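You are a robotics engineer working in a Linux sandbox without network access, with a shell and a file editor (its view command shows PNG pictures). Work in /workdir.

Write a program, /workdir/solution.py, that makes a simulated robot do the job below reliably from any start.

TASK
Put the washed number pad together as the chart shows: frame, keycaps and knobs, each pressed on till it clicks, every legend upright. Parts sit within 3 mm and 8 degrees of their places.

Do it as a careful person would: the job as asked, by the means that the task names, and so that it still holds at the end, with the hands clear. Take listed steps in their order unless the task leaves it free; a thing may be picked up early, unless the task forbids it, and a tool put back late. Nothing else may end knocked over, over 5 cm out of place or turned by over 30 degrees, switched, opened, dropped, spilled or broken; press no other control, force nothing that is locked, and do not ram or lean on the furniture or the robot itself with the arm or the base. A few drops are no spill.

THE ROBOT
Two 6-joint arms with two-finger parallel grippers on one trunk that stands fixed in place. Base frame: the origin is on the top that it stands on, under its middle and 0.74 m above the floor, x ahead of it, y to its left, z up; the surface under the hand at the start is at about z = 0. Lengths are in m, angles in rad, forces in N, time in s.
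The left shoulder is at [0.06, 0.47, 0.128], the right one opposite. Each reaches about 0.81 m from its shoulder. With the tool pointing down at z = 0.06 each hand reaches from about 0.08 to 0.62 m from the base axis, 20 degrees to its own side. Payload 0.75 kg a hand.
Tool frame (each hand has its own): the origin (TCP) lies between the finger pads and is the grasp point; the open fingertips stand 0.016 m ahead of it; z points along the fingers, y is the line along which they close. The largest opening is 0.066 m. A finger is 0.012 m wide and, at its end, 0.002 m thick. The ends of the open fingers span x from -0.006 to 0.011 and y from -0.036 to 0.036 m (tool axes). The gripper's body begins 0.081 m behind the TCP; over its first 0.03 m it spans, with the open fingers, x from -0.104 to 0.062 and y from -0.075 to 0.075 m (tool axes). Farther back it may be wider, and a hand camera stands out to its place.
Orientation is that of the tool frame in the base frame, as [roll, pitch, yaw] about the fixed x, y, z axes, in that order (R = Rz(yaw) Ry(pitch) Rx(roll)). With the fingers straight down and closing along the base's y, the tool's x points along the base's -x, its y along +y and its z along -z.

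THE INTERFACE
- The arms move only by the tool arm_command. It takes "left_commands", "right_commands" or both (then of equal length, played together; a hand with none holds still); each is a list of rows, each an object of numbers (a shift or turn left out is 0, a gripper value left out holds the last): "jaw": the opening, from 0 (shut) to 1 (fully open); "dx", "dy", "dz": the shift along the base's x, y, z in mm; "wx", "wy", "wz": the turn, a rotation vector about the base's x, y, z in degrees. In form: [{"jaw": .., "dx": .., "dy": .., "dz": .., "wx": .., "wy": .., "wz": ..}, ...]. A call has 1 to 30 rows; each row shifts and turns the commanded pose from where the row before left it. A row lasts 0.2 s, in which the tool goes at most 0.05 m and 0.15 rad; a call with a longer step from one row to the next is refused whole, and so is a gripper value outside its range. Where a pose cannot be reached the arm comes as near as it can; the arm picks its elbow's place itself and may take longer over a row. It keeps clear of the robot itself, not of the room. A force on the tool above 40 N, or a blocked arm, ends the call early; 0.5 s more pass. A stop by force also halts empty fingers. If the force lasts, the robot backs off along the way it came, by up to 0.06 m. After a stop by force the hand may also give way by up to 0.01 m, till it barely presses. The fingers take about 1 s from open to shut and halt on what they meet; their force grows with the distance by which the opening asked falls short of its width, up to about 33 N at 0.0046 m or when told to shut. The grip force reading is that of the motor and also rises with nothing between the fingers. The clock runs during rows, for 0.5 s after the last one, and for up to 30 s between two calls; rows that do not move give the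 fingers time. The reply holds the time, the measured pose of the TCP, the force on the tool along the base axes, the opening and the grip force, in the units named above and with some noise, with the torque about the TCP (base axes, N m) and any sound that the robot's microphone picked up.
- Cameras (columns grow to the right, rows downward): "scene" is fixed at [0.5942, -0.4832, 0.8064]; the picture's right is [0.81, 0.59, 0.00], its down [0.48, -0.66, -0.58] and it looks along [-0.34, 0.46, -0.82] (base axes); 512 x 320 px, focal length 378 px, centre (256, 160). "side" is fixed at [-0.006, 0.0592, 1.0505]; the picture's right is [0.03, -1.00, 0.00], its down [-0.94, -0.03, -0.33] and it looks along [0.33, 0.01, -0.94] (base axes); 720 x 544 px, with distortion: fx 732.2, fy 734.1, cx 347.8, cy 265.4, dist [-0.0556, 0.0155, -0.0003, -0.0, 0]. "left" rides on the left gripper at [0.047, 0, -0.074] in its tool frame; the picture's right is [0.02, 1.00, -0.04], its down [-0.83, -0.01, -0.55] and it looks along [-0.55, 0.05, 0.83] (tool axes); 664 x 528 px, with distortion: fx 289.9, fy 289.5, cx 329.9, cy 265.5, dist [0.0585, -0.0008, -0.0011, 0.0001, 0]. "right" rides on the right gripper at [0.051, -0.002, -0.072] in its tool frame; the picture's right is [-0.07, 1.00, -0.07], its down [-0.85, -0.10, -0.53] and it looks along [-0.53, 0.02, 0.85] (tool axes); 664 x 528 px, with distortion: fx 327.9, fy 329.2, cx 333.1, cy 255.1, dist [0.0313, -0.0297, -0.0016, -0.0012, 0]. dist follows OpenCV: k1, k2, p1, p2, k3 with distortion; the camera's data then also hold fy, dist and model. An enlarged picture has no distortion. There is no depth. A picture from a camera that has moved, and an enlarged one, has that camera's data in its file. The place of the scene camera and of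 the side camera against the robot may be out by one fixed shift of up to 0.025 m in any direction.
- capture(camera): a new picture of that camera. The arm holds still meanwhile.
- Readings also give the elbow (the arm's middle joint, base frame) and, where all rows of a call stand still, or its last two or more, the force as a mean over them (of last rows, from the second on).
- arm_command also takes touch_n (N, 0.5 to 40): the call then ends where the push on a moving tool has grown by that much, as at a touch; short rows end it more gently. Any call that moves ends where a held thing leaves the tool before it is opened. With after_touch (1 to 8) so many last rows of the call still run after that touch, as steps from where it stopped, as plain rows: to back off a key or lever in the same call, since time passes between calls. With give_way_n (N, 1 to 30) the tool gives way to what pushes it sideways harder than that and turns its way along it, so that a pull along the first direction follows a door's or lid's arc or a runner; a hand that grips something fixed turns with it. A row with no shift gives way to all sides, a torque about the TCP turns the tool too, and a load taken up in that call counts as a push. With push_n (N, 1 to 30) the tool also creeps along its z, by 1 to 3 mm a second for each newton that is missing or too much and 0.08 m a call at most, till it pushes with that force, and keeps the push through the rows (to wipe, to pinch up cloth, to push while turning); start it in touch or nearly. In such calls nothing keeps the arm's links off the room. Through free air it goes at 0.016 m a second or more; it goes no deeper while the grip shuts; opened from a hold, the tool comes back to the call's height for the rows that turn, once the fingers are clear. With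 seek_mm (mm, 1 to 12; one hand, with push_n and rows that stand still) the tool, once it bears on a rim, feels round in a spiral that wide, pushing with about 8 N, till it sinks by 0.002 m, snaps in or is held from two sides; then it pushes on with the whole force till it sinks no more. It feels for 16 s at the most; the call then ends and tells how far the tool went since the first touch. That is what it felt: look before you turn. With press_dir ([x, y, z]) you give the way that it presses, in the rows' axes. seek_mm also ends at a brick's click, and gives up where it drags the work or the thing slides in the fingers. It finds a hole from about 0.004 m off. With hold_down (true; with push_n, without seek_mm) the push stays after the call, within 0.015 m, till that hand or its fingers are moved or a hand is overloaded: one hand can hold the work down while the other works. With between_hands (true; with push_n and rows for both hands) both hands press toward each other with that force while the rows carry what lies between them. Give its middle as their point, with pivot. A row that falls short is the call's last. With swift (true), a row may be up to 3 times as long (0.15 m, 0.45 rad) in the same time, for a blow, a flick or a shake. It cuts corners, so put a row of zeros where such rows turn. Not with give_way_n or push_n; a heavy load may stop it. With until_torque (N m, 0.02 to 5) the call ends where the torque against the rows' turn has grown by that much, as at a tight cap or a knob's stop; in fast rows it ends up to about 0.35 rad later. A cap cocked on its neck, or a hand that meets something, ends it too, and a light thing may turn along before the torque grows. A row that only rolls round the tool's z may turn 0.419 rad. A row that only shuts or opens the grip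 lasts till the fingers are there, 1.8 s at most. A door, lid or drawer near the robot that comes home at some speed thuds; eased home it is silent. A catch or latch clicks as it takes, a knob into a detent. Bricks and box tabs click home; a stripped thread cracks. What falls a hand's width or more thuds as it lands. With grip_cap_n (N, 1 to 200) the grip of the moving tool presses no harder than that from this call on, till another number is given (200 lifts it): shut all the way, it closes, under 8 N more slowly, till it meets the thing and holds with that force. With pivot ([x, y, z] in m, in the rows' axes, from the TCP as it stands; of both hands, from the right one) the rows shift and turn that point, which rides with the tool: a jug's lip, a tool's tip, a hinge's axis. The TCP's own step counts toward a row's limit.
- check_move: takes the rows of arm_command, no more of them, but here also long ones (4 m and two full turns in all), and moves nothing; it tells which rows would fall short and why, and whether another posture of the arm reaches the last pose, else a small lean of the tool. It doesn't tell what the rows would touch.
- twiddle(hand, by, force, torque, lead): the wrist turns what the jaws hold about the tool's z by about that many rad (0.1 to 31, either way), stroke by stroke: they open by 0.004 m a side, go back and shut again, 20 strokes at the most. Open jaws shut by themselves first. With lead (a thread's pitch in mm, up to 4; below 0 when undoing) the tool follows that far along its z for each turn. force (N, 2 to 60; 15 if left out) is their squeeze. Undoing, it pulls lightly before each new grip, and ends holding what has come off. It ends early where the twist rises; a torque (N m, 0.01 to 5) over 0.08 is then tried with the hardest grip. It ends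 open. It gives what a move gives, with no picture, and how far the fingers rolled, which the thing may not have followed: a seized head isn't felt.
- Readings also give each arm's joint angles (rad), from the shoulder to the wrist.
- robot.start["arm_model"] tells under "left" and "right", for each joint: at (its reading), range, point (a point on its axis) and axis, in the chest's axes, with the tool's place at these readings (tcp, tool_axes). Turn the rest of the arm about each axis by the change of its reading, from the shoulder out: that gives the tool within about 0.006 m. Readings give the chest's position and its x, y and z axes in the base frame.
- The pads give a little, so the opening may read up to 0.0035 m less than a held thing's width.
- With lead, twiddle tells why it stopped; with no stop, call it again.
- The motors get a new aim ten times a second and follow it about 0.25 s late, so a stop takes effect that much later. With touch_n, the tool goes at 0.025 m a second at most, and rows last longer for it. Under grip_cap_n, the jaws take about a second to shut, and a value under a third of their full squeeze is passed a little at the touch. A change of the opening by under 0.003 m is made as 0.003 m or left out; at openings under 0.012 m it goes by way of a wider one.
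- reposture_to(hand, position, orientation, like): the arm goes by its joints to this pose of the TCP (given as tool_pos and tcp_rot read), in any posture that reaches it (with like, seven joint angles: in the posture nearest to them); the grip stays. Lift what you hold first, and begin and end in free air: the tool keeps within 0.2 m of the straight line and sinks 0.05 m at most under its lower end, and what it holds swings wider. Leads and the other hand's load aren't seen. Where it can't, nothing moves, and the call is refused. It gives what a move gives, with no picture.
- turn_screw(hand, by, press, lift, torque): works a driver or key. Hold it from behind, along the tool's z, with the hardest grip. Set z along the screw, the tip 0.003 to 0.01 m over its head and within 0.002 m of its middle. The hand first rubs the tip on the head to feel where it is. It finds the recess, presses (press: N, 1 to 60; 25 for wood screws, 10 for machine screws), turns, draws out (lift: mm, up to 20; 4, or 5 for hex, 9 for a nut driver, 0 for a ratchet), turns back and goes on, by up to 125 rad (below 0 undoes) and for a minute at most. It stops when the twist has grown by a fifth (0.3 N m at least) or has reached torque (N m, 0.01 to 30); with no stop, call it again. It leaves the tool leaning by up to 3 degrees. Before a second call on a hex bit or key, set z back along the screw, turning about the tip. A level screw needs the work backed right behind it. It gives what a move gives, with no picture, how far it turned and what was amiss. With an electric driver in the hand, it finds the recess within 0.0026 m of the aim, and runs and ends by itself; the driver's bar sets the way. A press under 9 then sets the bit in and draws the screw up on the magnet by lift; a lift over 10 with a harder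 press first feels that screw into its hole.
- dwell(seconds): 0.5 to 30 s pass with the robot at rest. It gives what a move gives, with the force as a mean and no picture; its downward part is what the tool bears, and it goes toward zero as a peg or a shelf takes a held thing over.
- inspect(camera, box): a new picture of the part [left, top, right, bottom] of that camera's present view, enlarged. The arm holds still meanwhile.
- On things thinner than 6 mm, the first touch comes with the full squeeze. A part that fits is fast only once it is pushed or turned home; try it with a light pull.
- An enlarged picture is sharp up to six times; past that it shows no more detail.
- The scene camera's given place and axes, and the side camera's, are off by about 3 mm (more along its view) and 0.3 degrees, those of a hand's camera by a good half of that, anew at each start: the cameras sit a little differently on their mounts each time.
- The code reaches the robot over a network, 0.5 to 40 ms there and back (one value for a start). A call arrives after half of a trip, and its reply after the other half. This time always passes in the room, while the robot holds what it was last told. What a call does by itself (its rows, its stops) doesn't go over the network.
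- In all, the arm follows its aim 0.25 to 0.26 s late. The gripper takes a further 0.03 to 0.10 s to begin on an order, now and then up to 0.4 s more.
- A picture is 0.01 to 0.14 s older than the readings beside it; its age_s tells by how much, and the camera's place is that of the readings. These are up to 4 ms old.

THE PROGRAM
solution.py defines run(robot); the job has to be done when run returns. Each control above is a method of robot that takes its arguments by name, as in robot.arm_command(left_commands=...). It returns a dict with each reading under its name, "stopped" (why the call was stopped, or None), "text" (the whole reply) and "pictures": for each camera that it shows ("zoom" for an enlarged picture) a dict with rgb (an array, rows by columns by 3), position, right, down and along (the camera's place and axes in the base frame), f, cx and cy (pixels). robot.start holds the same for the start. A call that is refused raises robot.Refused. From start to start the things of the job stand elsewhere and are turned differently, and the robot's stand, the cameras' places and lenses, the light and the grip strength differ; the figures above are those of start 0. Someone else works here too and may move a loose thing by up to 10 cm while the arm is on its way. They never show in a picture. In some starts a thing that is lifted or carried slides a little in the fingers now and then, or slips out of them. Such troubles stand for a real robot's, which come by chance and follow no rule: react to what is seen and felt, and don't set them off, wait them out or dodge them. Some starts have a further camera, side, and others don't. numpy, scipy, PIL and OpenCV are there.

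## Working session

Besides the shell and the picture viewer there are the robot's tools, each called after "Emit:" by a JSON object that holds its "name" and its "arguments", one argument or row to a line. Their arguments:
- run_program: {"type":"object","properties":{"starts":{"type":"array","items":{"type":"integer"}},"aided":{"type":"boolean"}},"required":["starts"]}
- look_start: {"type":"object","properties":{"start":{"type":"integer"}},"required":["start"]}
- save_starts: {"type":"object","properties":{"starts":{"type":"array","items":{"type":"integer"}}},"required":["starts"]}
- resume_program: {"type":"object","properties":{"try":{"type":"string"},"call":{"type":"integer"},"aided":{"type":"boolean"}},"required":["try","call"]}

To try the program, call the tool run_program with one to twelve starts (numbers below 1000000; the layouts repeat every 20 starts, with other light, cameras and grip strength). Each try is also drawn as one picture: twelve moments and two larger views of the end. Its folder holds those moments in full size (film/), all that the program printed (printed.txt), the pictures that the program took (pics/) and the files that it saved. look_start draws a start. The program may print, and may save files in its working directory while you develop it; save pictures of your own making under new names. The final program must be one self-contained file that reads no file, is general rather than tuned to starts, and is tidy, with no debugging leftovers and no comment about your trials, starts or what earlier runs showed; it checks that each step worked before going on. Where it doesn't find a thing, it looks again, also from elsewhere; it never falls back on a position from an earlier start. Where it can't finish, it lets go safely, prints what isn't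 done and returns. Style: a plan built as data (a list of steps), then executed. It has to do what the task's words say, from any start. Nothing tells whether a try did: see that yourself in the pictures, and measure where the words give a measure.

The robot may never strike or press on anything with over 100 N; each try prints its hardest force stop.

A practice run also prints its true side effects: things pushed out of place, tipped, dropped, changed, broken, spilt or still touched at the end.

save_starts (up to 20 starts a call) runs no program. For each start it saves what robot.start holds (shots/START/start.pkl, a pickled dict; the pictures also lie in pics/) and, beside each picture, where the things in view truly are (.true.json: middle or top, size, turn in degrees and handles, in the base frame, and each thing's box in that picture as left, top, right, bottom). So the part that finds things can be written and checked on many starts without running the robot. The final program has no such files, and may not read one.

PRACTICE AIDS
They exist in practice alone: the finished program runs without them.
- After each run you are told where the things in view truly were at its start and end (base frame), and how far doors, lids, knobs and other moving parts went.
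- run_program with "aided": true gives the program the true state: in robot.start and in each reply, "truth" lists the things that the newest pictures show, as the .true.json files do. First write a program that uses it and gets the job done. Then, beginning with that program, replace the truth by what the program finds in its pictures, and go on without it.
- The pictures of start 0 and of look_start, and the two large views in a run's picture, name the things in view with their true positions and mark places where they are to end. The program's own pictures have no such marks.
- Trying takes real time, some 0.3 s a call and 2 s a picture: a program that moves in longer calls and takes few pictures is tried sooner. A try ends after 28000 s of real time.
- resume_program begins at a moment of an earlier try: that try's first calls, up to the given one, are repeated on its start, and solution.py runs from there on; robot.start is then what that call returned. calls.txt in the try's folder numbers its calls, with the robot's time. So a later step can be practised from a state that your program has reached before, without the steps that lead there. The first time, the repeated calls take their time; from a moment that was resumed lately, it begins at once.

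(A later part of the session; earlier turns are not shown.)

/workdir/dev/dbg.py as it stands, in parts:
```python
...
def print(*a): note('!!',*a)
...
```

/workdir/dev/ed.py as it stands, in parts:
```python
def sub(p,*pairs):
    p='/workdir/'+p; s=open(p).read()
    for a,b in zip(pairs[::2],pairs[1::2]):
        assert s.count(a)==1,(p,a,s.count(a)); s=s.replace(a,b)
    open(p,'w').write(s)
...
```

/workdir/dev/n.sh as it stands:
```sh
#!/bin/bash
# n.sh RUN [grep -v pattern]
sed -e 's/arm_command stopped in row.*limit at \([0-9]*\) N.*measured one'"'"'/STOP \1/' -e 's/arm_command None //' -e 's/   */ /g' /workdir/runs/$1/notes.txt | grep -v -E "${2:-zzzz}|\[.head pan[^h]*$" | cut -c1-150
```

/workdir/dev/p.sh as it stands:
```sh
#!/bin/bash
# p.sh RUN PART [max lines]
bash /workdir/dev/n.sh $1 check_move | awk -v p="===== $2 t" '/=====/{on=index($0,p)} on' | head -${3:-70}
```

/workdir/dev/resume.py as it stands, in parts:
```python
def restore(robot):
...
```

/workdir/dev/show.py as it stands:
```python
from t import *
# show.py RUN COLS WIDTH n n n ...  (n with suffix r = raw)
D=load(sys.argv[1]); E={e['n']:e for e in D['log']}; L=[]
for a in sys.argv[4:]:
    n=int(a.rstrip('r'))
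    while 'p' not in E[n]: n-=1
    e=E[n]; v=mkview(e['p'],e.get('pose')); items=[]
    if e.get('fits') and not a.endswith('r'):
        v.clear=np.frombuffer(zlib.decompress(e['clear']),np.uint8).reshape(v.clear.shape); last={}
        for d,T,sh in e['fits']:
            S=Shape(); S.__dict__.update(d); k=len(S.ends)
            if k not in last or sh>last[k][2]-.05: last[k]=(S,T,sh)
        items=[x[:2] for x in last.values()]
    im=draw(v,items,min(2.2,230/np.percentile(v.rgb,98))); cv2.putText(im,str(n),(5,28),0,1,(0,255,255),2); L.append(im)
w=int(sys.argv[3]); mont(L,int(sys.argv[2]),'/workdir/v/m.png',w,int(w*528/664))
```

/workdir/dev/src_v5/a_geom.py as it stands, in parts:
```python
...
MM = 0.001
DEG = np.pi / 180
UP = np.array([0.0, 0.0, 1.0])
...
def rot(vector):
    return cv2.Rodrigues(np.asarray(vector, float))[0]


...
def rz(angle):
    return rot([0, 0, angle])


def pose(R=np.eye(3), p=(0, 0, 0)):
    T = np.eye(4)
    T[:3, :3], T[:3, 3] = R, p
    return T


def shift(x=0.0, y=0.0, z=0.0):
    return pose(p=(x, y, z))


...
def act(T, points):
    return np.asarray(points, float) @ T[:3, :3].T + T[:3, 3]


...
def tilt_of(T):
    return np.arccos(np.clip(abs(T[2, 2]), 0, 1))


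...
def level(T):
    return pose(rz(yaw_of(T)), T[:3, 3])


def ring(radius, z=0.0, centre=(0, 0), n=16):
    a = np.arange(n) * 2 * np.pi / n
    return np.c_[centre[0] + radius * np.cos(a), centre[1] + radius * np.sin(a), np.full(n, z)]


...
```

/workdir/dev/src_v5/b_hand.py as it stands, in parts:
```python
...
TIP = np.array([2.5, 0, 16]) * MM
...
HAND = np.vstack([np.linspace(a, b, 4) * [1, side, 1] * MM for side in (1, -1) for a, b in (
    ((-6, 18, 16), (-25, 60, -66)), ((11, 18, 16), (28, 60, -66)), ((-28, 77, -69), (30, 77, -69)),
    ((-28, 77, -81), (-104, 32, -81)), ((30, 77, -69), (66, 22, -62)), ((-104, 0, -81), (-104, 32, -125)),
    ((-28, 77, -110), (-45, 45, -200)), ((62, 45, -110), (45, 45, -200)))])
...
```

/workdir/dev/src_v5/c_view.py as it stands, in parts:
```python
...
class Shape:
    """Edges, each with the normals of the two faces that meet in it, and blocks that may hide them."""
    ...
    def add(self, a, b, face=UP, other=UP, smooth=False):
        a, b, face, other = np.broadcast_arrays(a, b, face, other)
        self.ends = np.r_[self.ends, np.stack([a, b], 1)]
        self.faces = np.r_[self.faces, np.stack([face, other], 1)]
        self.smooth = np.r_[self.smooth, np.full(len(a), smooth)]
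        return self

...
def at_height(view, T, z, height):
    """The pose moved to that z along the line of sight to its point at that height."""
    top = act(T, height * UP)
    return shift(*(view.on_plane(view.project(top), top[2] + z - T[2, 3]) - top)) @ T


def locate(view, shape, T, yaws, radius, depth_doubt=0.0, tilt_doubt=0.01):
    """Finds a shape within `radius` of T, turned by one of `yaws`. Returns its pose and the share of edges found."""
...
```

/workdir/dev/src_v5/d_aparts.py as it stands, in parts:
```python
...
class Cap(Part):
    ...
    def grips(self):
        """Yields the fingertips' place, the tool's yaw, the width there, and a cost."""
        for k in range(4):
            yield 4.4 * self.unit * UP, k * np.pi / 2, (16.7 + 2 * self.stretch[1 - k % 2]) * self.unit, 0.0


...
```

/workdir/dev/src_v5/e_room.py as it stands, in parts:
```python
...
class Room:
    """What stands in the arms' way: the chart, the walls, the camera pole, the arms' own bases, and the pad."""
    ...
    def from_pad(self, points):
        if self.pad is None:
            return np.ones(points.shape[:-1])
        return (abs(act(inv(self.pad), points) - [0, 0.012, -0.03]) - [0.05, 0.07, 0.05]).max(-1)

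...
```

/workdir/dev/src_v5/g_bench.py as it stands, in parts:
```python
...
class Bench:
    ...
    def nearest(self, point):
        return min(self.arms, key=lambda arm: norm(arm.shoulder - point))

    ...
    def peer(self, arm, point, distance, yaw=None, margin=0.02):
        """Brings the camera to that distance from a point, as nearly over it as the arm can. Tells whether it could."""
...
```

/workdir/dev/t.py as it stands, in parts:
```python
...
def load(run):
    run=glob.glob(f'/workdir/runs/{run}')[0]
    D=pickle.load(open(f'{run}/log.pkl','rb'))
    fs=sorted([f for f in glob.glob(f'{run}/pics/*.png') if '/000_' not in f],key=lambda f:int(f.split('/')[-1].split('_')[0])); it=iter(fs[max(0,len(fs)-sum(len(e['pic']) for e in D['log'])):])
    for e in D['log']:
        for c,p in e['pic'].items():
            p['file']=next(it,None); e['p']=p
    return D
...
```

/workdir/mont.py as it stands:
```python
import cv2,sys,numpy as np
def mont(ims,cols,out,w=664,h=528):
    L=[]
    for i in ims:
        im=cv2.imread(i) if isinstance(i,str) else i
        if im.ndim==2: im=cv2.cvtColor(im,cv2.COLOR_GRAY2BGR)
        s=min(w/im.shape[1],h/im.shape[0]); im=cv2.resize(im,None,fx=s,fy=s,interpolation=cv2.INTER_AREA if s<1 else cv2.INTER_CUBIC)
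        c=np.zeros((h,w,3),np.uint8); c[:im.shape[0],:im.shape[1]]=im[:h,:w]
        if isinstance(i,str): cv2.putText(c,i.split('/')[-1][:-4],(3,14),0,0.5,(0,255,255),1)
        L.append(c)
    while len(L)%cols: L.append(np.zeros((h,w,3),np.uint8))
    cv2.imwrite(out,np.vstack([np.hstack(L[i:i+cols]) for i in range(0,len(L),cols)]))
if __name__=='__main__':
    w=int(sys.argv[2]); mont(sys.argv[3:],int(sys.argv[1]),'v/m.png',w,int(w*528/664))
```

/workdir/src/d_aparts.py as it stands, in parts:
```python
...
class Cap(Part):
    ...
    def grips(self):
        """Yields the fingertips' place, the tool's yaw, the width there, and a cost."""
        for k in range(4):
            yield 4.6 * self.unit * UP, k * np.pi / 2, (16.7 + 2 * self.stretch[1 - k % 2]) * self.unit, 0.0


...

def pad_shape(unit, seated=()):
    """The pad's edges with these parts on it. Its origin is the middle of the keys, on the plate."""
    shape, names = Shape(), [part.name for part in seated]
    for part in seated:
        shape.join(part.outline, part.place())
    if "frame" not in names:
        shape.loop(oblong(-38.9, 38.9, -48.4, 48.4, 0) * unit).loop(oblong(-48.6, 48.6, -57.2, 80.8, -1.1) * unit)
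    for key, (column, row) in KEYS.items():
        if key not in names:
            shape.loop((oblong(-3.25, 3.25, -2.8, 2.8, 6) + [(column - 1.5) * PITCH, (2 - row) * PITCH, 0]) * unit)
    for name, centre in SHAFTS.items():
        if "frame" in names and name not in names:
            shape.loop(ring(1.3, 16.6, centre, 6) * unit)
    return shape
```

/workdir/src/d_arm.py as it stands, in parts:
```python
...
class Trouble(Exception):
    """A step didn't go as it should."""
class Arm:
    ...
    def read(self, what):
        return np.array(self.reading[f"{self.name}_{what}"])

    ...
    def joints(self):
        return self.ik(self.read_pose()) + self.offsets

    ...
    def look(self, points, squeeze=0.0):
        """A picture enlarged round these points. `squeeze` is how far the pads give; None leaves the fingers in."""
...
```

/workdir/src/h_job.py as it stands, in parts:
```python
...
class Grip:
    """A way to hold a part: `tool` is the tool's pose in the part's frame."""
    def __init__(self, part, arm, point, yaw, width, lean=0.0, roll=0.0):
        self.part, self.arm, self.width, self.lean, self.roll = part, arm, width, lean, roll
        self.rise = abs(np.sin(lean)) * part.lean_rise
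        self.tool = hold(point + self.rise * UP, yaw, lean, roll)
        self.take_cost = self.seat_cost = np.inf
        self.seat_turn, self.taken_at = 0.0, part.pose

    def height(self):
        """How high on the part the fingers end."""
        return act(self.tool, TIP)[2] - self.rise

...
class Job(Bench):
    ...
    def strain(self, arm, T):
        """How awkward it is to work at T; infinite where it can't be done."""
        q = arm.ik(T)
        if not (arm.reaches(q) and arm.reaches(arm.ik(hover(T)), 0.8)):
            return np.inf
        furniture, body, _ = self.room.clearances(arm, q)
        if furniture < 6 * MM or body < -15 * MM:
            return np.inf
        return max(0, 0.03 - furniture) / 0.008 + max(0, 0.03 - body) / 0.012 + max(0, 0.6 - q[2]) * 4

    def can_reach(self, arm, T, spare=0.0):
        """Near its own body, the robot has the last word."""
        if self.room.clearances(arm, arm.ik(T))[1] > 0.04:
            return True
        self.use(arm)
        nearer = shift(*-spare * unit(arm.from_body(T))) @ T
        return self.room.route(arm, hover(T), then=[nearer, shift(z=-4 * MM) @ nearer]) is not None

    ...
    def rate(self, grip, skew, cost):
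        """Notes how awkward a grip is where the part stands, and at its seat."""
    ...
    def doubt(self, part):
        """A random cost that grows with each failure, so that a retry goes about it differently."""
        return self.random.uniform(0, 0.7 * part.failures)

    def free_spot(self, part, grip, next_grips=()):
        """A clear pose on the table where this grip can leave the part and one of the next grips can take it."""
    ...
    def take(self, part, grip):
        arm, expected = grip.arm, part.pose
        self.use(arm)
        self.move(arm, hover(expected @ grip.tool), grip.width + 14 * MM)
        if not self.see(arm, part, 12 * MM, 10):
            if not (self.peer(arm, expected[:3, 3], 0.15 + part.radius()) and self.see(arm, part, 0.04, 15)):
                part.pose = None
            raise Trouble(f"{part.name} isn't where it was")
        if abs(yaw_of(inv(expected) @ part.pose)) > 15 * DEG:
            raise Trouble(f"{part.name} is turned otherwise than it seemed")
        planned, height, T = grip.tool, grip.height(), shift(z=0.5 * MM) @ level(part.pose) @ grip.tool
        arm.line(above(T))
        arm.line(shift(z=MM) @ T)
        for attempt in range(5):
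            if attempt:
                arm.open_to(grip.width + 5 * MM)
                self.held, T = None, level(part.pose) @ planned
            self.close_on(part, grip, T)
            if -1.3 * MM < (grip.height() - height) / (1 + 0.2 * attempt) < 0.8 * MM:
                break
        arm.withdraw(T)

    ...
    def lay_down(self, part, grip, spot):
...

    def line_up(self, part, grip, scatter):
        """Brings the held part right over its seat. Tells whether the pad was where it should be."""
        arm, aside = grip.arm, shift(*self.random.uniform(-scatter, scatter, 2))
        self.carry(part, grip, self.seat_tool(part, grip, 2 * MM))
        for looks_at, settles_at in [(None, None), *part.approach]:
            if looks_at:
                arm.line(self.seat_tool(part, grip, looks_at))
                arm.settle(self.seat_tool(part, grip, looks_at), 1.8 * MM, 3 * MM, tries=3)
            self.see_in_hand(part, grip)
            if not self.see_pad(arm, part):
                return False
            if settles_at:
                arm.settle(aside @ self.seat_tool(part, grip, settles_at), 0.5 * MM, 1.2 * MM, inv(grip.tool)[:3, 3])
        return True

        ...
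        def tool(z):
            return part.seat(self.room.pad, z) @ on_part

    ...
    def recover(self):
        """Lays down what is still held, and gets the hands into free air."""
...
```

View /workdir/runs/025_start37/film.png

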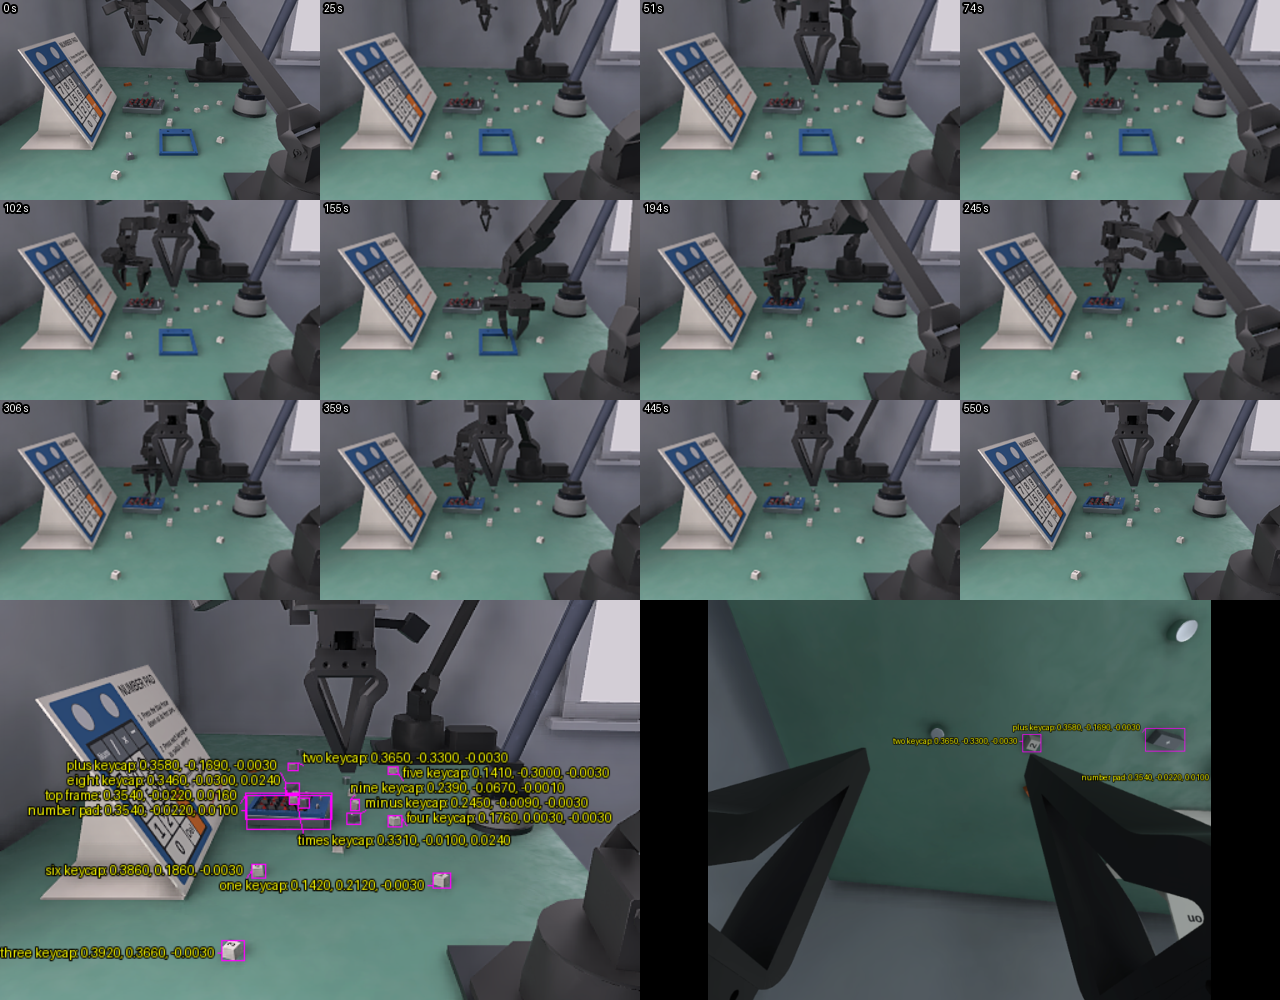

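```bash
cd /workdir/dev && cat > s7.py <<'EOF'
import sys,re,glob,pickle,numpy as np
vec=lambda l:np.array(re.findall(r'\[([-0-9. ]+)\]',l)[1].split(),float)
num=lambda l:int(l[1:l.index(']')])
R=[]
for run in [r for a in sys.argv[1:] for r in sorted(glob.glob(f'/workdir/runs/{a}'))]:
    for t in open(f'{run}/notes.txt').read().split('=====')[1:]:
        name=t.split(' t ')[0].strip()
        if name in('check','frame') or 'knob' in name or 'heard: snap' not in t: continue
        L=t.split('choose')[-1].split('\n'); i=[k for k,l in enumerate(L) if 'heard: snap' in l]
        if not i: continue
        i=i[0]; H=[l for l in L[:i] if '  held' in l]; g=max(k for k,l in enumerate(L[:i]) if 'gap 0.00' in l); H=[l for l in L[g:i] if '  held' in l]
        f=[int(l.split()[2]) for l in L[i+1:i+2] if 'bear' in l]
        o=[k for k,l in enumerate(L) if k>i and ' gap ' in l]; p=[l for l in L[o[0]:] if ' pad ' in l] if o else []
        R.append((run[-7:],name,vec(H[0])[2],abs(float(H[0].split()[-1])),abs(float(H[-1].split()[-1])),sum('pressed' in l for l in L[:i]),f[0] if f else 0,num(p[0])-num(L[o[0]]) if p else -1))
for rolled in (0,1):
    for lo,hi in ((0,3.7),(3.7,4.3),(4.3,5),(5,9)):
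        S=[r for r in R if (r[3]>2.5)==rolled and lo<=r[2]<hi]
        if S: print('roll',rolled,lo,hi,'n',len(S),'fails',[r[5] for r in S if r[5]],'force %.0f'%np.mean([r[6] for r in S]),'roll end %.1f'%np.mean([r[4] for r in S]),'calls',np.bincount([max(r[7],0) for r in S]))
print([(r[0][-2:],r[1],r[5]) for r in R if r[5]])
EOF
python3 s7.py '025_*'; bash p.sh 025_start22 8 80 | cut -c1-100
```

```text
roll 0 0 3.7 n 7 fails [] force 11 roll end 0.3 calls [1 0 0 0 5 1]
roll 0 3.7 4.3 n 15 fails [1] force 11 roll end 0.4 calls [ 0  0  0  0 14  0  0  1]
roll 0 4.3 5 n 25 fails [] force 15 roll end 0.6 calls [ 0  0  0  0 19  5  1]
roll 0 5 9 n 10 fails [2] force 13 roll end 0.4 calls [0 0 0 0 8 0 1 1]
roll 1 0 3.7 n 5 fails [3, 1] force 13 roll end 4.8 calls [1 0 0 0 0 4]
roll 1 3.7 4.3 n 14 fails [1] force 18 roll end 4.8 calls [ 0  0  0  0  0 12  1  1]
roll 1 4.3 5 n 30 fails [3, 1] force 16 roll end 4.6 calls [ 1  0  0  0  0 21  1  3  0  4]
roll 1 5 9 n 18 fails [1, 1] force 14 roll end 4.9 calls [ 0  0  0  0  0 11  3  3  0  1]
[('20', '7', 2), ('20', '2', 1), ('22', '8', 3), ('22', '1', 1), ('22', '3', 3), ('22', '+', 1), ('22', 'Enter', 1), ('26', '9', 1), ('35', 'Enter', 1)]
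[524] ===== 8 t 104.32
[524] choose left at [184.4 -67.4 -7.4] pt [0.0 0.0 4.3] lean 0 cost 0.00 1.67 None
[527] see True [-1.5 -1.5 0.1 0.2 -0.1 -0.5] share 1.00
[529] settle [0.1 0.2 -0.5] -> [0.1 0.2 -0.5] [-0.3 -0.1 0.1] 0
[530] gap 0.00 14.60
[531] see True [-0.1 -0.0 0.8 0.5 0.0 -0.4] share 1.00
[531] held [0.4 0.4 3.5] roll 5.01
[536] see True [-0.0 -0.0 0.0 -0.1 0.1 0.1] share 1.00
[536] held [0.4 0.4 3.5] roll 4.91
[537] pad True [-0.5 -0.4 0.9 -0.6 -0.5 -0.1] share 0.99
[538] settle [-1.1 0.0 -1.8] -> [-1.1 0.0 -1.8] [-0.2 0.3 -0.2] 0
[539] see True [-0.0 0.0 -0.0 -0.0 0.1 0.0] share 1.00
[539] held [0.4 0.4 3.5] roll 4.84
[540] pad True [0.3 -0.1 0.2 -0.0 -0.1 0.0] share 0.99
[541] settle [-1.3 -0.2 -7.7] -> [-0.0 -0.1 0.7] [-0.9 -0.0 -0.2] 1
[543] bear 4 [0.3 0.0 1.1] F [2.3 1.4 10.9]
[544] bear 9 [0.3 0.0 1.1] F [2.4 0.9 12.8]
[545] bear 14 [0.3 0.1 1.0] F [6.8 -0.1 18.6]
[546] bear 19 [0.3 0.0 0.9] F [-9.0 0.8 19.6]
[547] bear 24 [0.1 0.1 0.8] F [10.2 0.5 29.6]
[548] STOP 40]
[548] pressed [0.2 0.2 0.6] F [-2.6 -0.7 1.1] drift [-0.1 -0.0 0.2 -0.2 -0.4 0.0]
[555] see True [-0.0 -0.0 -0.0 0.0 0.3 0.1] share 1.00
[555] held [0.4 0.4 3.5] roll 4.57
[556] pad True [0.7 0.4 0.7 0.1 0.0 0.0] share 1.00
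[557] settle [-1.2 0.2 0.9] -> [-1.2 0.2 0.9] [-0.1 0.0 0.0] 0
[558] see True [-0.0 0.0 -0.0 -0.0 0.2 0.1] share 1.00
[558] held [0.4 0.3 3.6] roll 4.40
[559] pad True [-0.4 -0.1 0.1 -0.1 -0.0 0.0] share 1.00
[564] settle [-1.4 0.6 -5.1] -> [0.4 0.4 -0.9] [-0.8 -0.2 0.1] 5
[566] bear 4 [1.1 -0.2 1.0] F [11.7 -1.0 19.2]
[567] bear 9 [1.1 -0.2 1.0] F [10.0 -0.8 21.4]
[568] bear 14 [1.2 -0.2 1.0] F [18.6 -0.4 28.4]
[569] bear 19 [1.1 -0.3 1.0] F [10.2 -0.6 28.1]
[570] bear 24 [1.1 -0.2 0.6] F [9.0 -0.5 30.6]
[571] STOP 40]
[571] pressed [1.2 -0.2 0.2] F [-5.0 0.7 1.5] drift [0.1 0.6 0.1 0.1 -0.0 0.1]
[578] see True [0.5 -0.0 0.7 -0.1 0.3 -0.9] share 0.98
[578] held [-0.1 0.4 2.9] roll 4.08
[579] pad True [-0.3 -0.8 -1.1 -0.0 0.1 0.0] share 0.99
[580] settle [0.5 0.5 0.4] -> [0.5 0.5 0.4] [0.1 -0.1 0.2] 0
[581] see True [-0.0 -0.0 -0.0 -0.1 0.2 -0.1] share 0.98
[581] held [-0.1 0.4 2.9] roll 3.93
[582] pad True [-0.3 -0.2 0.1 -0.1 -0.0 0.0] share 1.00
[584] settle [0.3 0.5 -5.6] -> [-0.3 0.1 0.1] [-0.6 -0.4 -0.1] 2
[586] bear 4 [1.3 0.0 0.8] F [-7.6 -0.1 9.5]
[587] bear 9 [1.3 -0.0 0.8] F [6.9 0.2 20.7]
[588] bear 14 [1.3 -0.0 0.8] F [4.8 -0.5 19.8]
[589] bear 19 [1.1 -0.0 0.7] F [15.1 -0.1 25.7]
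[590] bear 24 [1.1 -0.0 0.7] F [14.5 -0.6 31.1]
[591] STOP 40]
[591] pressed [1.0 -0.1 -0.3] F [-4.1 -0.1 2.8] drift [-0.1 -0.0 -0.5 0.1 -0.1 -0.3]
[594] settle [0.0 0.0 2.6] -> [-0.3 0.8 -0.3] [0.0 -0.1 -0.1] 3
[595] see True [-0.0 0.0 -0.0 -0.1 0.2 0.0] share 0.98
[595] held [-0.1 0.4 2.9] roll 3.74
[596] pad True [1.0 0.7 -0.2 0.1 -0.1 -0.5] share 0.97
[596] on_seat True [0.5 0.2 6.7 0.1 0.0 0.4]
[597] gap 18.20 18.70
[604] pad True [-1.9 0.1 0.4 -0.0 0.2 1.1] share 0.93
[605] see True [-0.4 0.4 -0.9 0.1 0.1 0.2] share 1.00
[605] on_seat True [-0.4 0.4 6.8 0.1 0.1 0.2]
[608] pad True [0.4 -0.2 -0.8 -0.1 -0.3 -0.0] share 0.98
[611] settle [-0.3 -1.0 -3.6] -> [0.5 0.4 0.8] [-0.5 -0.3 -0.1] 2
[613] bear 4 [1.6 1.3 1.7] F [-8.6 -0.5 7.5]
[614] ['heard: snap']
[614] bear 9 [1.8 0.9 0.6] F [5.9 0.0 14.0]
[615] pressed [3.1 1.2 3.0] F [-15.1 -0.4 -2.9] drift [0.2 0.2 -0.3 -0.2 0.1 0.4]
[618] pad True [-0.3 -0.3 0.2 0.2 0.3 0.1] share 0.96
[619] see True [0.0 0.4 -1.2 0.1 -0.0 0.4] share 1.00
[619] on_seat True [0.0 0.5 5.4 0.1 -0.0 0.4]
[1332] ===== 8 t 228.67
```

```bash
cd /workdir/dev && PYTHONPATH=. python3 - <<'EOF'
from ed import *
sub('src/d_aparts.py','yield 4.6 * self.unit * UP','yield 4.4 * self.unit * UP',
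'''def pad_shape(unit''','''class Toppled(Part):
    """A cap or knob that lies on another face, with its top tipped toward x. Its origin is under its middle."""

    turns = ()

    def __init__(self, part, yaw, angle):
        R = rot([0, angle * DEG, 0]) @ rz(yaw * DEG)
        corners = part.corners() @ R.T
        super().__init__(part.name, part.unit, (0, 0), np.ptp(corners[:, 2]) / part.unit, 0, 0, [], 0)
        lying, edges = pose(R, -np.r_[corners.mean(0)[:2], corners[:, 2].min()]), part.outline
        self.solids, self.failures = [act(lying, part.corners())], part.failures
        self.shape = Shape().add(*np.swapaxes(act(lying, edges.ends), 0, 1), *np.swapaxes(edges.faces @ R.T, 0, 1), edges.smooth)

    def measure(self, view, T, radius, turn, known):
        seen, share = locate(view, self.shape, T, np.linspace(-turn, turn, 1 + 2 * int(turn / 5)) * DEG, radius, 0, 0.003)
        return at_height(view, seen, T[2, 3], self.height / 2) if share > 0.5 else None

    def grips(self):
        for yaw in (0, np.pi):
            yield np.array([-2, 0, 3.5]) * self.unit, yaw, np.ptp(self.corners()[:, 1]), 0.0

    def tipped_back(self, angle):
        """Its pose over its origin, once it is turned that far toward upright."""
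        R = rot([0, -angle, 0])
        return pose(R, -np.r_[(self.corners() @ R.T).mean(0)[:2], (self.corners() @ R.T)[:, 2].min()])


def pad_shape(unit''')
sub('src/h_job.py','''self.rise = abs(np.sin(lean)) * part.lean_rise''','''self.rise = abs(np.sin(lean)) * part.lean_rise - abs(roll) * 4 * MM''',
'if -1.3 * MM < (grip.height() - height) / (1 + 0.2 * attempt) < 0.8 * MM:','if -1.2 * MM < (grip.height() - height) / (1 + 0.2 * attempt) < 0.7 * MM:',
'shift(z=0.5 * MM) @ level(part.pose) @ grip.tool','shift(z=0.3 * MM) @ level(part.pose) @ grip.tool',
'''        if furniture < 6 * MM or body < -15 * MM:''','''        if min(furniture, act(T, HAND[HAND[:, 2] < 0])[:, 2].min() - self.room.table) < 6 * MM or body < -15 * MM:''',
'''    def line_up(self, part''','''    def turn_up(self, toppled):
        """Takes a toppled part with the hand leaning one way, and lays it down leaning the other. Returns where.

        Where no arm can lean so, it only moves the part to where one can.
        """
        grips = [Grip(toppled, arm, point, yaw, width, lean) for point, yaw, width, _ in toppled.grips()
                 for arm in self.arms for lean in self.LEANS]
        turning = [grip for grip in grips if grip.tool[0, 2] < -0.5]
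        for grip in grips:
            self.rate(grip, 0, 0)
            grip.seat_cost = 0.0
        for grip in sorted(grips, key=lambda grip: grip.take_cost - 5 * (grip in turning) + self.doubt(toppled)):
            if grip.take_cost < np.inf and self.can_reach(grip.arm, toppled.pose @ grip.tool):
                self.take(toppled, grip)
                if grip in turning:
                    grip.tool = toppled.tipped_back(72 * DEG) @ grip.tool
                spot = self.free_spot(toppled, grip, () if grip in turning else turning)
                if spot is not None:
                    self.lay_down(toppled, grip, spot)
                    return spot[:3, 3]
                break
        raise Trouble(f"no arm can turn {toppled.name} upright")

    def line_up(self, part''')
EOF
cat snap.py; python3 snap.py 025_start37 376; cat > x13.py <<'EOF'
def run(robot):
    J=restore(robot); J.cur=J.parts['9']; SPY.tag='x'
    def shots(p,what):
        for k,(yaw,d) in enumerate(((0,0),(100,.05))):
            arm=J.nearest(p); q=p+rz(arm.joints()[0])@[0,d,0]
            if J.peer(arm,q,.16,yaw*DEG): v=arm.look(p+ring(.035)); v.entry.update(place=p,what=what,table=J.room.table,unit=J.unit)
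    shots(np.array([.239,-.067,J.room.table]),'9')
    for name in ('left knob','-','+','Enter'):
        part=J.cur=J.parts[name]; t=Toppled(part,0,0); t.pose=part.pose; part.pose=None
        try:
            p=J.turn_up(t); shots(p,name)
        except Trouble as e: print(e); J.recover()
EOF
cd ..; bash mk.sh dev/state_025_start37_376.py dev/resume.py dev/x13.py
```

```text
# snap.py RUN N : replays the run's own program offline up to call N and writes state_RUN_N.py (a dev prelude for resume_program)
import sys,os,pickle,base64,glob,numpy as np,cv2,tempfile
sys.path.insert(0,'/workdir/dev')
from t import load
run,N=sys.argv[1],int(sys.argv[2]); D=load(run); import json
class Stop(BaseException): pass
def state(J):
    return dict(arms=[{k:v for k,v in vars(a).items() if k in('lens','offsets','table_tint','aim','pinned','drift','snaps')} for a in J.arms],room=dict(vars(J.room)),unit=J.unit,
      parts={n:(p.pose,p.seated,p.fast) for n,p in J.parts.items()},parked=[a.name for a in J.parked],start=D['start'],optics={a.name:{k:(v if k!='rgb' else v.shape) for k,v in a.optics.items()} for a in J.arms})
class R:
    class Refused(Exception): pass
    def __init__(s):
        s.start=dict(D['start'],pictures={}); s.n=0
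        for c in('left','right'):
            p=json.load(open(f'/workdir/runs/{run}/pics/000_{c}.json')); s.start['pictures'][c]=dict(D.get('optics',{}).get(c,p),rgb=cv2.imread(f'/workdir/runs/{run}/pics/000_{c}.png'))
    def __getattr__(s,name):
        def call(**k):
            if s.n>=N:
                open(f'/workdir/dev/state_{run}_{N}.py','w').write('STATE=%r\n'%base64.b85encode(pickle.dumps(state(G['JOB']))).decode()); print('saved'); os._exit(0)
            e=D['log'][s.n]; s.n+=1
            assert e['name']==name,(s.n,name,e['name'])
            if e['args']!=k: print('differs',s.n,name)
            r=dict(e['read'])
            if e['pic']: r['pictures']={'zoom':dict(e['p'],rgb=cv2.imread(e['p']['file'])[:,:,::-1].copy())}
            return r
        return call
os.chdir(tempfile.mkdtemp()); G={}; exec(compile(open(f'/workdir/runs/{run}/solution.py').read(),'sol','exec'),G); G['run'](R()); print(open('notes.txt').read()[-1500:])
```

Emit:
{"name": "resume_program", "arguments": {
  "try": "025_start37",
  "call": 376
}}

```text
start 37: the program ran to its end; ended at 602 s after 116 calls; force stops 0; side effects: none; picture: runs/026_start37/film.png
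truly, at the start (base frame, m): number pad middle [0.355, -0.02, 0.01], turned 83.0 degrees; top frame middle [0.257, 0.216, -0.005], turned -180.0 degrees; num lock keycap middle [0.371, 0.293, -0.003], turned 110.0 degrees; divide keycap middle [0.23, -0.33, -0.003], turned -45.0 degrees; times keycap middle [0.331, -0.12, -0.003], turned 97.0 degrees; minus keycap middle [0.245, -0.009, -0.003], turned 128.0 degrees; seven keycap middle [0.142, -0.024, -0.003], turned -127.0 degrees; eight keycap middle [0.257, -0.424, -0.003], turned 53.0 degrees; nine keycap middle [0.086, -0.07, -0.003], turned -42.0 degrees; plus keycap middle [0.358, -0.169, -0.003], turned -15.0 degrees; four keycap middle [0.176, 0.003, -0.003], turned 30.0 degrees; five keycap middle [0.141, -0.3, -0.003], turned -126.0 degrees; six keycap middle [0.386, 0.186, -0.003], turned -166.0 degrees; one keycap middle [0.142, 0.212, -0.003], turned -41.0 degrees; two keycap middle [0.365, -0.33, -0.003], turned -16.0 degrees; three keycap middle [0.392, 0.366, -0.003], turned 66.0 degrees
truly, at the end (base frame, m): number pad middle [0.354, -0.022, 0.01], turned 83.0 degrees; top frame middle [0.354, -0.022, 0.016], turned 83.0 degrees; num lock keycap middle [0.326, -0.046, 0.024], turned -97.0 degrees; divide keycap middle [0.328, -0.028, 0.024], turned -96.0 degrees; times keycap middle [0.331, -0.01, 0.024], turned -97.0 degrees; minus keycap middle [0.245, -0.009, -0.003], turned 128.0 degrees; seven keycap middle [0.344, -0.048, 0.024], turned -96.0 degrees; eight keycap middle [0.346, -0.03, 0.024], turned -97.0 degrees; nine keycap middle [0.239, -0.067, -0.001], turned -15.0 degrees; plus keycap middle [0.359, -0.161, -0.001], turned 2.0 degrees; four keycap middle [0.176, 0.003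, -0.003], turned 30.0 degrees; five keycap middle [0.141, -0.3, -0.003], turned -126.0 degrees; six keycap middle [0.386, 0.186, -0.003], turned -166.0 degrees; one keycap middle [0.142, 0.212, -0.003], turned -41.0 degrees; two keycap middle [0.365, -0.33, -0.003], turned -16.0 degrees; three keycap middle [0.392, 0.366, -0.003], turned 66.0 degrees
```

```bash
cd /workdir/dev; bash n.sh 026_start37 'check_move|settle' | cut -c1-100; N=$(python3 -c "
from t import *
print(*[str(e['n'])+'r' for e in load('026_start37')['log'] if 'what' in e])"); echo $N; python3 show.py 026_start37 4 420 $N
```

```text
[12] see True [-2.2 -2.6 -0.0 -0.0 -0.0 11.9] share 0.77
[18] gap 0.00 15.90
[19] see True [-0.6 0.3 0.0 -0.0 0.1 4.6] share 0.57
[19] held [-1.7 0.4 5.4] roll -0.10
[26] bear 2 [-1.7 0.9 -1.2] F [-3.1 -3.9 12.6]
[27] pressed [-1.2 1.1 -1.3] F [1.5 -3.3 3.4] drift [0.3 0.1 0.3 0.5 -0.3 -0.4]
[28] gap 19.40 19.90
[32] see False [0.0 0.0 0.0 0.0 0.0 0.0] share 0.30
[41] see True [1.4 -2.4 0.0 0.2 -0.1 -0.3] share 0.81
[48] !! the fingers don't get down beside -
[56] see True [1.4 -0.8 0.0 -0.0 -0.1 0.5] share 0.83
[61] gap 0.00 32.60
[62] see True [0.3 -0.8 -0.0 -0.0 -0.2 -0.7] share 0.77
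[62] held [-1.4 0.0 5.0] roll -0.18
[69] bear 2 [1.7 0.1 -0.5] F [6.3 0.8 8.1]
[70] pressed [2.9 -0.3 0.0] F [1.8 0.7 0.5] drift [-0.0 0.0 -0.0 -0.7 -0.1 0.6]
[71] gap 36.10 36.60
[75] see False [0.0 0.0 0.0 0.0 0.0 0.0] share 0.40
[85] see True [-0.4 -3.4 0.0 0.1 -0.2 -0.0] share 0.93
[93] gap 0.00 31.90
[94] see True [-0.1 0.5 0.0 -0.0 -0.3 0.3] share 0.75
[94] held [-1.5 0.4 6.4] roll -0.07
[95] gap 40.22 39.90
[96] gap 0.00 32.30
[97] see True [-0.3 -0.5 0.0 -0.0 -0.3 -0.1] share 0.74
[97] held [-1.5 0.4 5.5] roll -0.16
[104] bear 2 [1.0 -1.1 -0.3] F [2.3 0.5 8.5]
[105] pressed [1.6 -2.1 0.3] F [-3.6 1.1 -0.4] drift [-0.1 0.1 0.1 -0.6 -0.1 0.5]
[106] gap 35.70 35.20
[110] see False [0.0 0.0 0.0 0.0 0.0 0.0] share 0.45
[116] real 109.94 cpu 5.56
4r 8r 35r 38r 78r 81r 113r 116r
```

View /workdir/v/m.png

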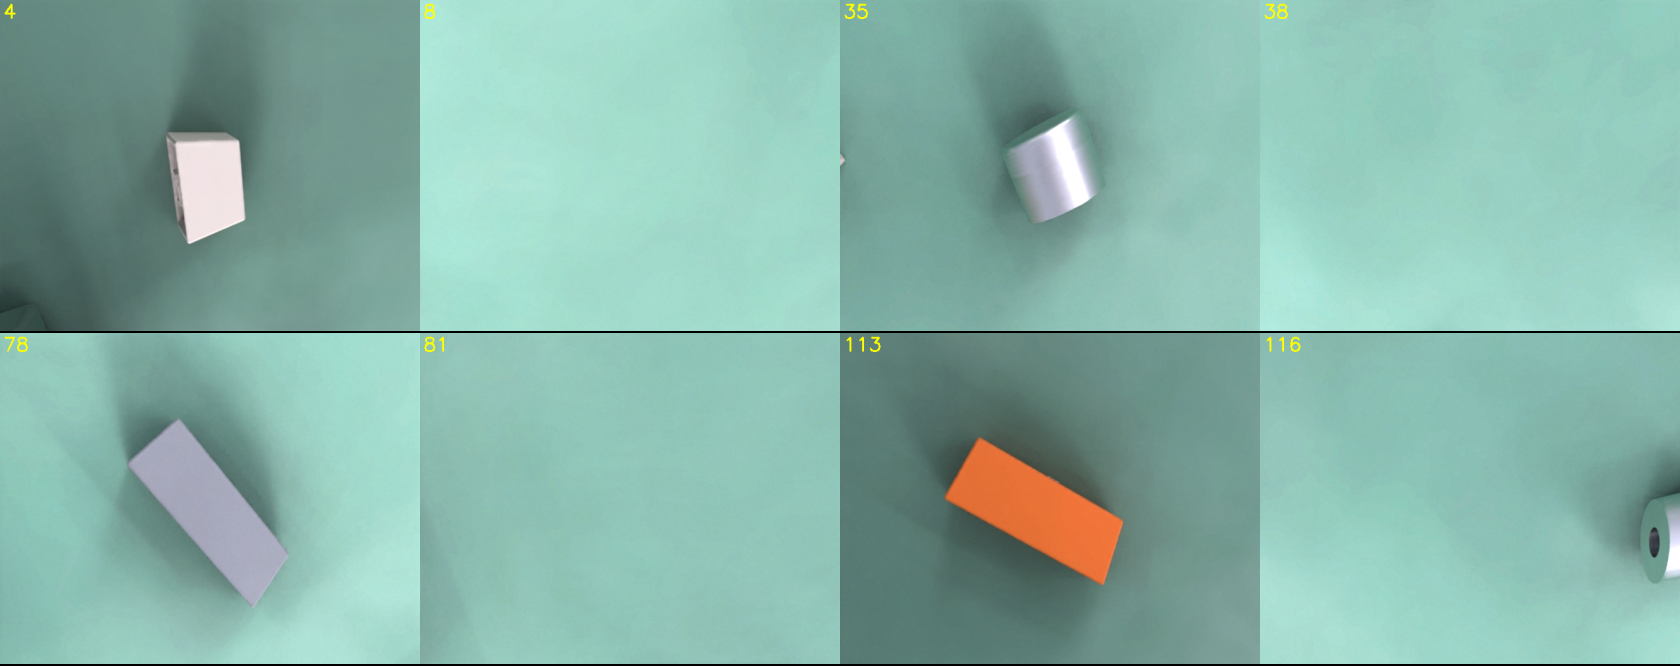

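```bash
cd /workdir/dev && bash n.sh 026_start37 | awk -F'[][]' '$2>=39 && $2<=50'; python3 - <<'EOF'
from t import *
D=load('026_start37'); exec(open('state_025_start37_376.py').read()); S=pickle.loads(base64.b85decode(STATE)); R=Room(); vars(R).update(S['room'])
for e in D['log'][39:49]:
    r=e['read']
    for a in('left','right'):
        if a+'_commands' in e['args'] and e['name']=='arm_command':
            T=pose(Rotation.from_euler('xyz',r[a+'_tcp_rot']).as_matrix(),r[a+'_tool_pos']); P=act(T,HAND); B=P[HAND[:,2]<-.05]
            print(e['n'],a,act(T,TIP)/MM,tilt_of(T)/DEG,r[a+'_wrist_force'],'pad',R.from_pad(P).min()/MM,'low',B[B[:,2].argmin()]/MM)
print(R.table)
EOF
python3 show.py 026_start37 4 420 12 19 41 56 62 85 94 97
```

```text
[41] see True [1.4 -2.4 0.0 0.2 -0.1 -0.3] share 0.81
[48] settle [2.3 -1.9 -4.0] -> [2.0 -2.2 -3.9] [-1.5 0.2 -1.1] 5
[48] !! the fingers don't get down beside -
40 right [244.79  -11.986  20.39 ] 33.3091544748125 [-6.5, -11.5, 2.3] pad 0.3223786930137487 low [ 356.211 -106.471   41.206]
42 right [238.214  -7.896   6.598] 33.88679930063235 [2.9, 2.4, 3.6] pad 4.06766504449782 low [ 349.189 -103.234   25.846]
43 right [238.432  -7.097  -2.043] 34.16809661780434 [2.1, 1.8, 7.8] pad -4.227147537759928 low [ 350.041 -101.783   16.753]
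44 right [238.516  -6.892  -2.03 ] 34.23795318352499 [-10.7, -14.4, 6.5] pad -4.34475980111456 low [ 350.078 -101.674   16.559]
45 right [238.861  -6.709  -1.908] 34.351426832511926 [-11.8, -13.7, 11.3] pad -4.319667587408746 low [ 350.916 -100.962   16.399]
46 right [238.558  -6.65   -2.092] 34.92966003409188 [0.9, 4.7, 14.7] pad -4.3211699540168995 low [ 351.253 -100.35    15.094]
47 right [238.532  -6.669  -2.09 ] 34.939777183869566 [-12.4, -9.9, 12.5] pad -4.401088639182996 low [ 351.357 -100.224   15.034]
48 right [238.532  -6.669  -2.09 ] 34.939777183869566 [-12.7, -10.8, 12.8] pad -4.401088639182996 low [ 351.357 -100.224   15.034]
49 right [243.059 -10.139   3.911] 33.92816457637544 [1.7, 4.5, -6.9] pad -0.3275087787572989 low [ 354.778 -104.568   23.336]
-0.007988807391347878
```

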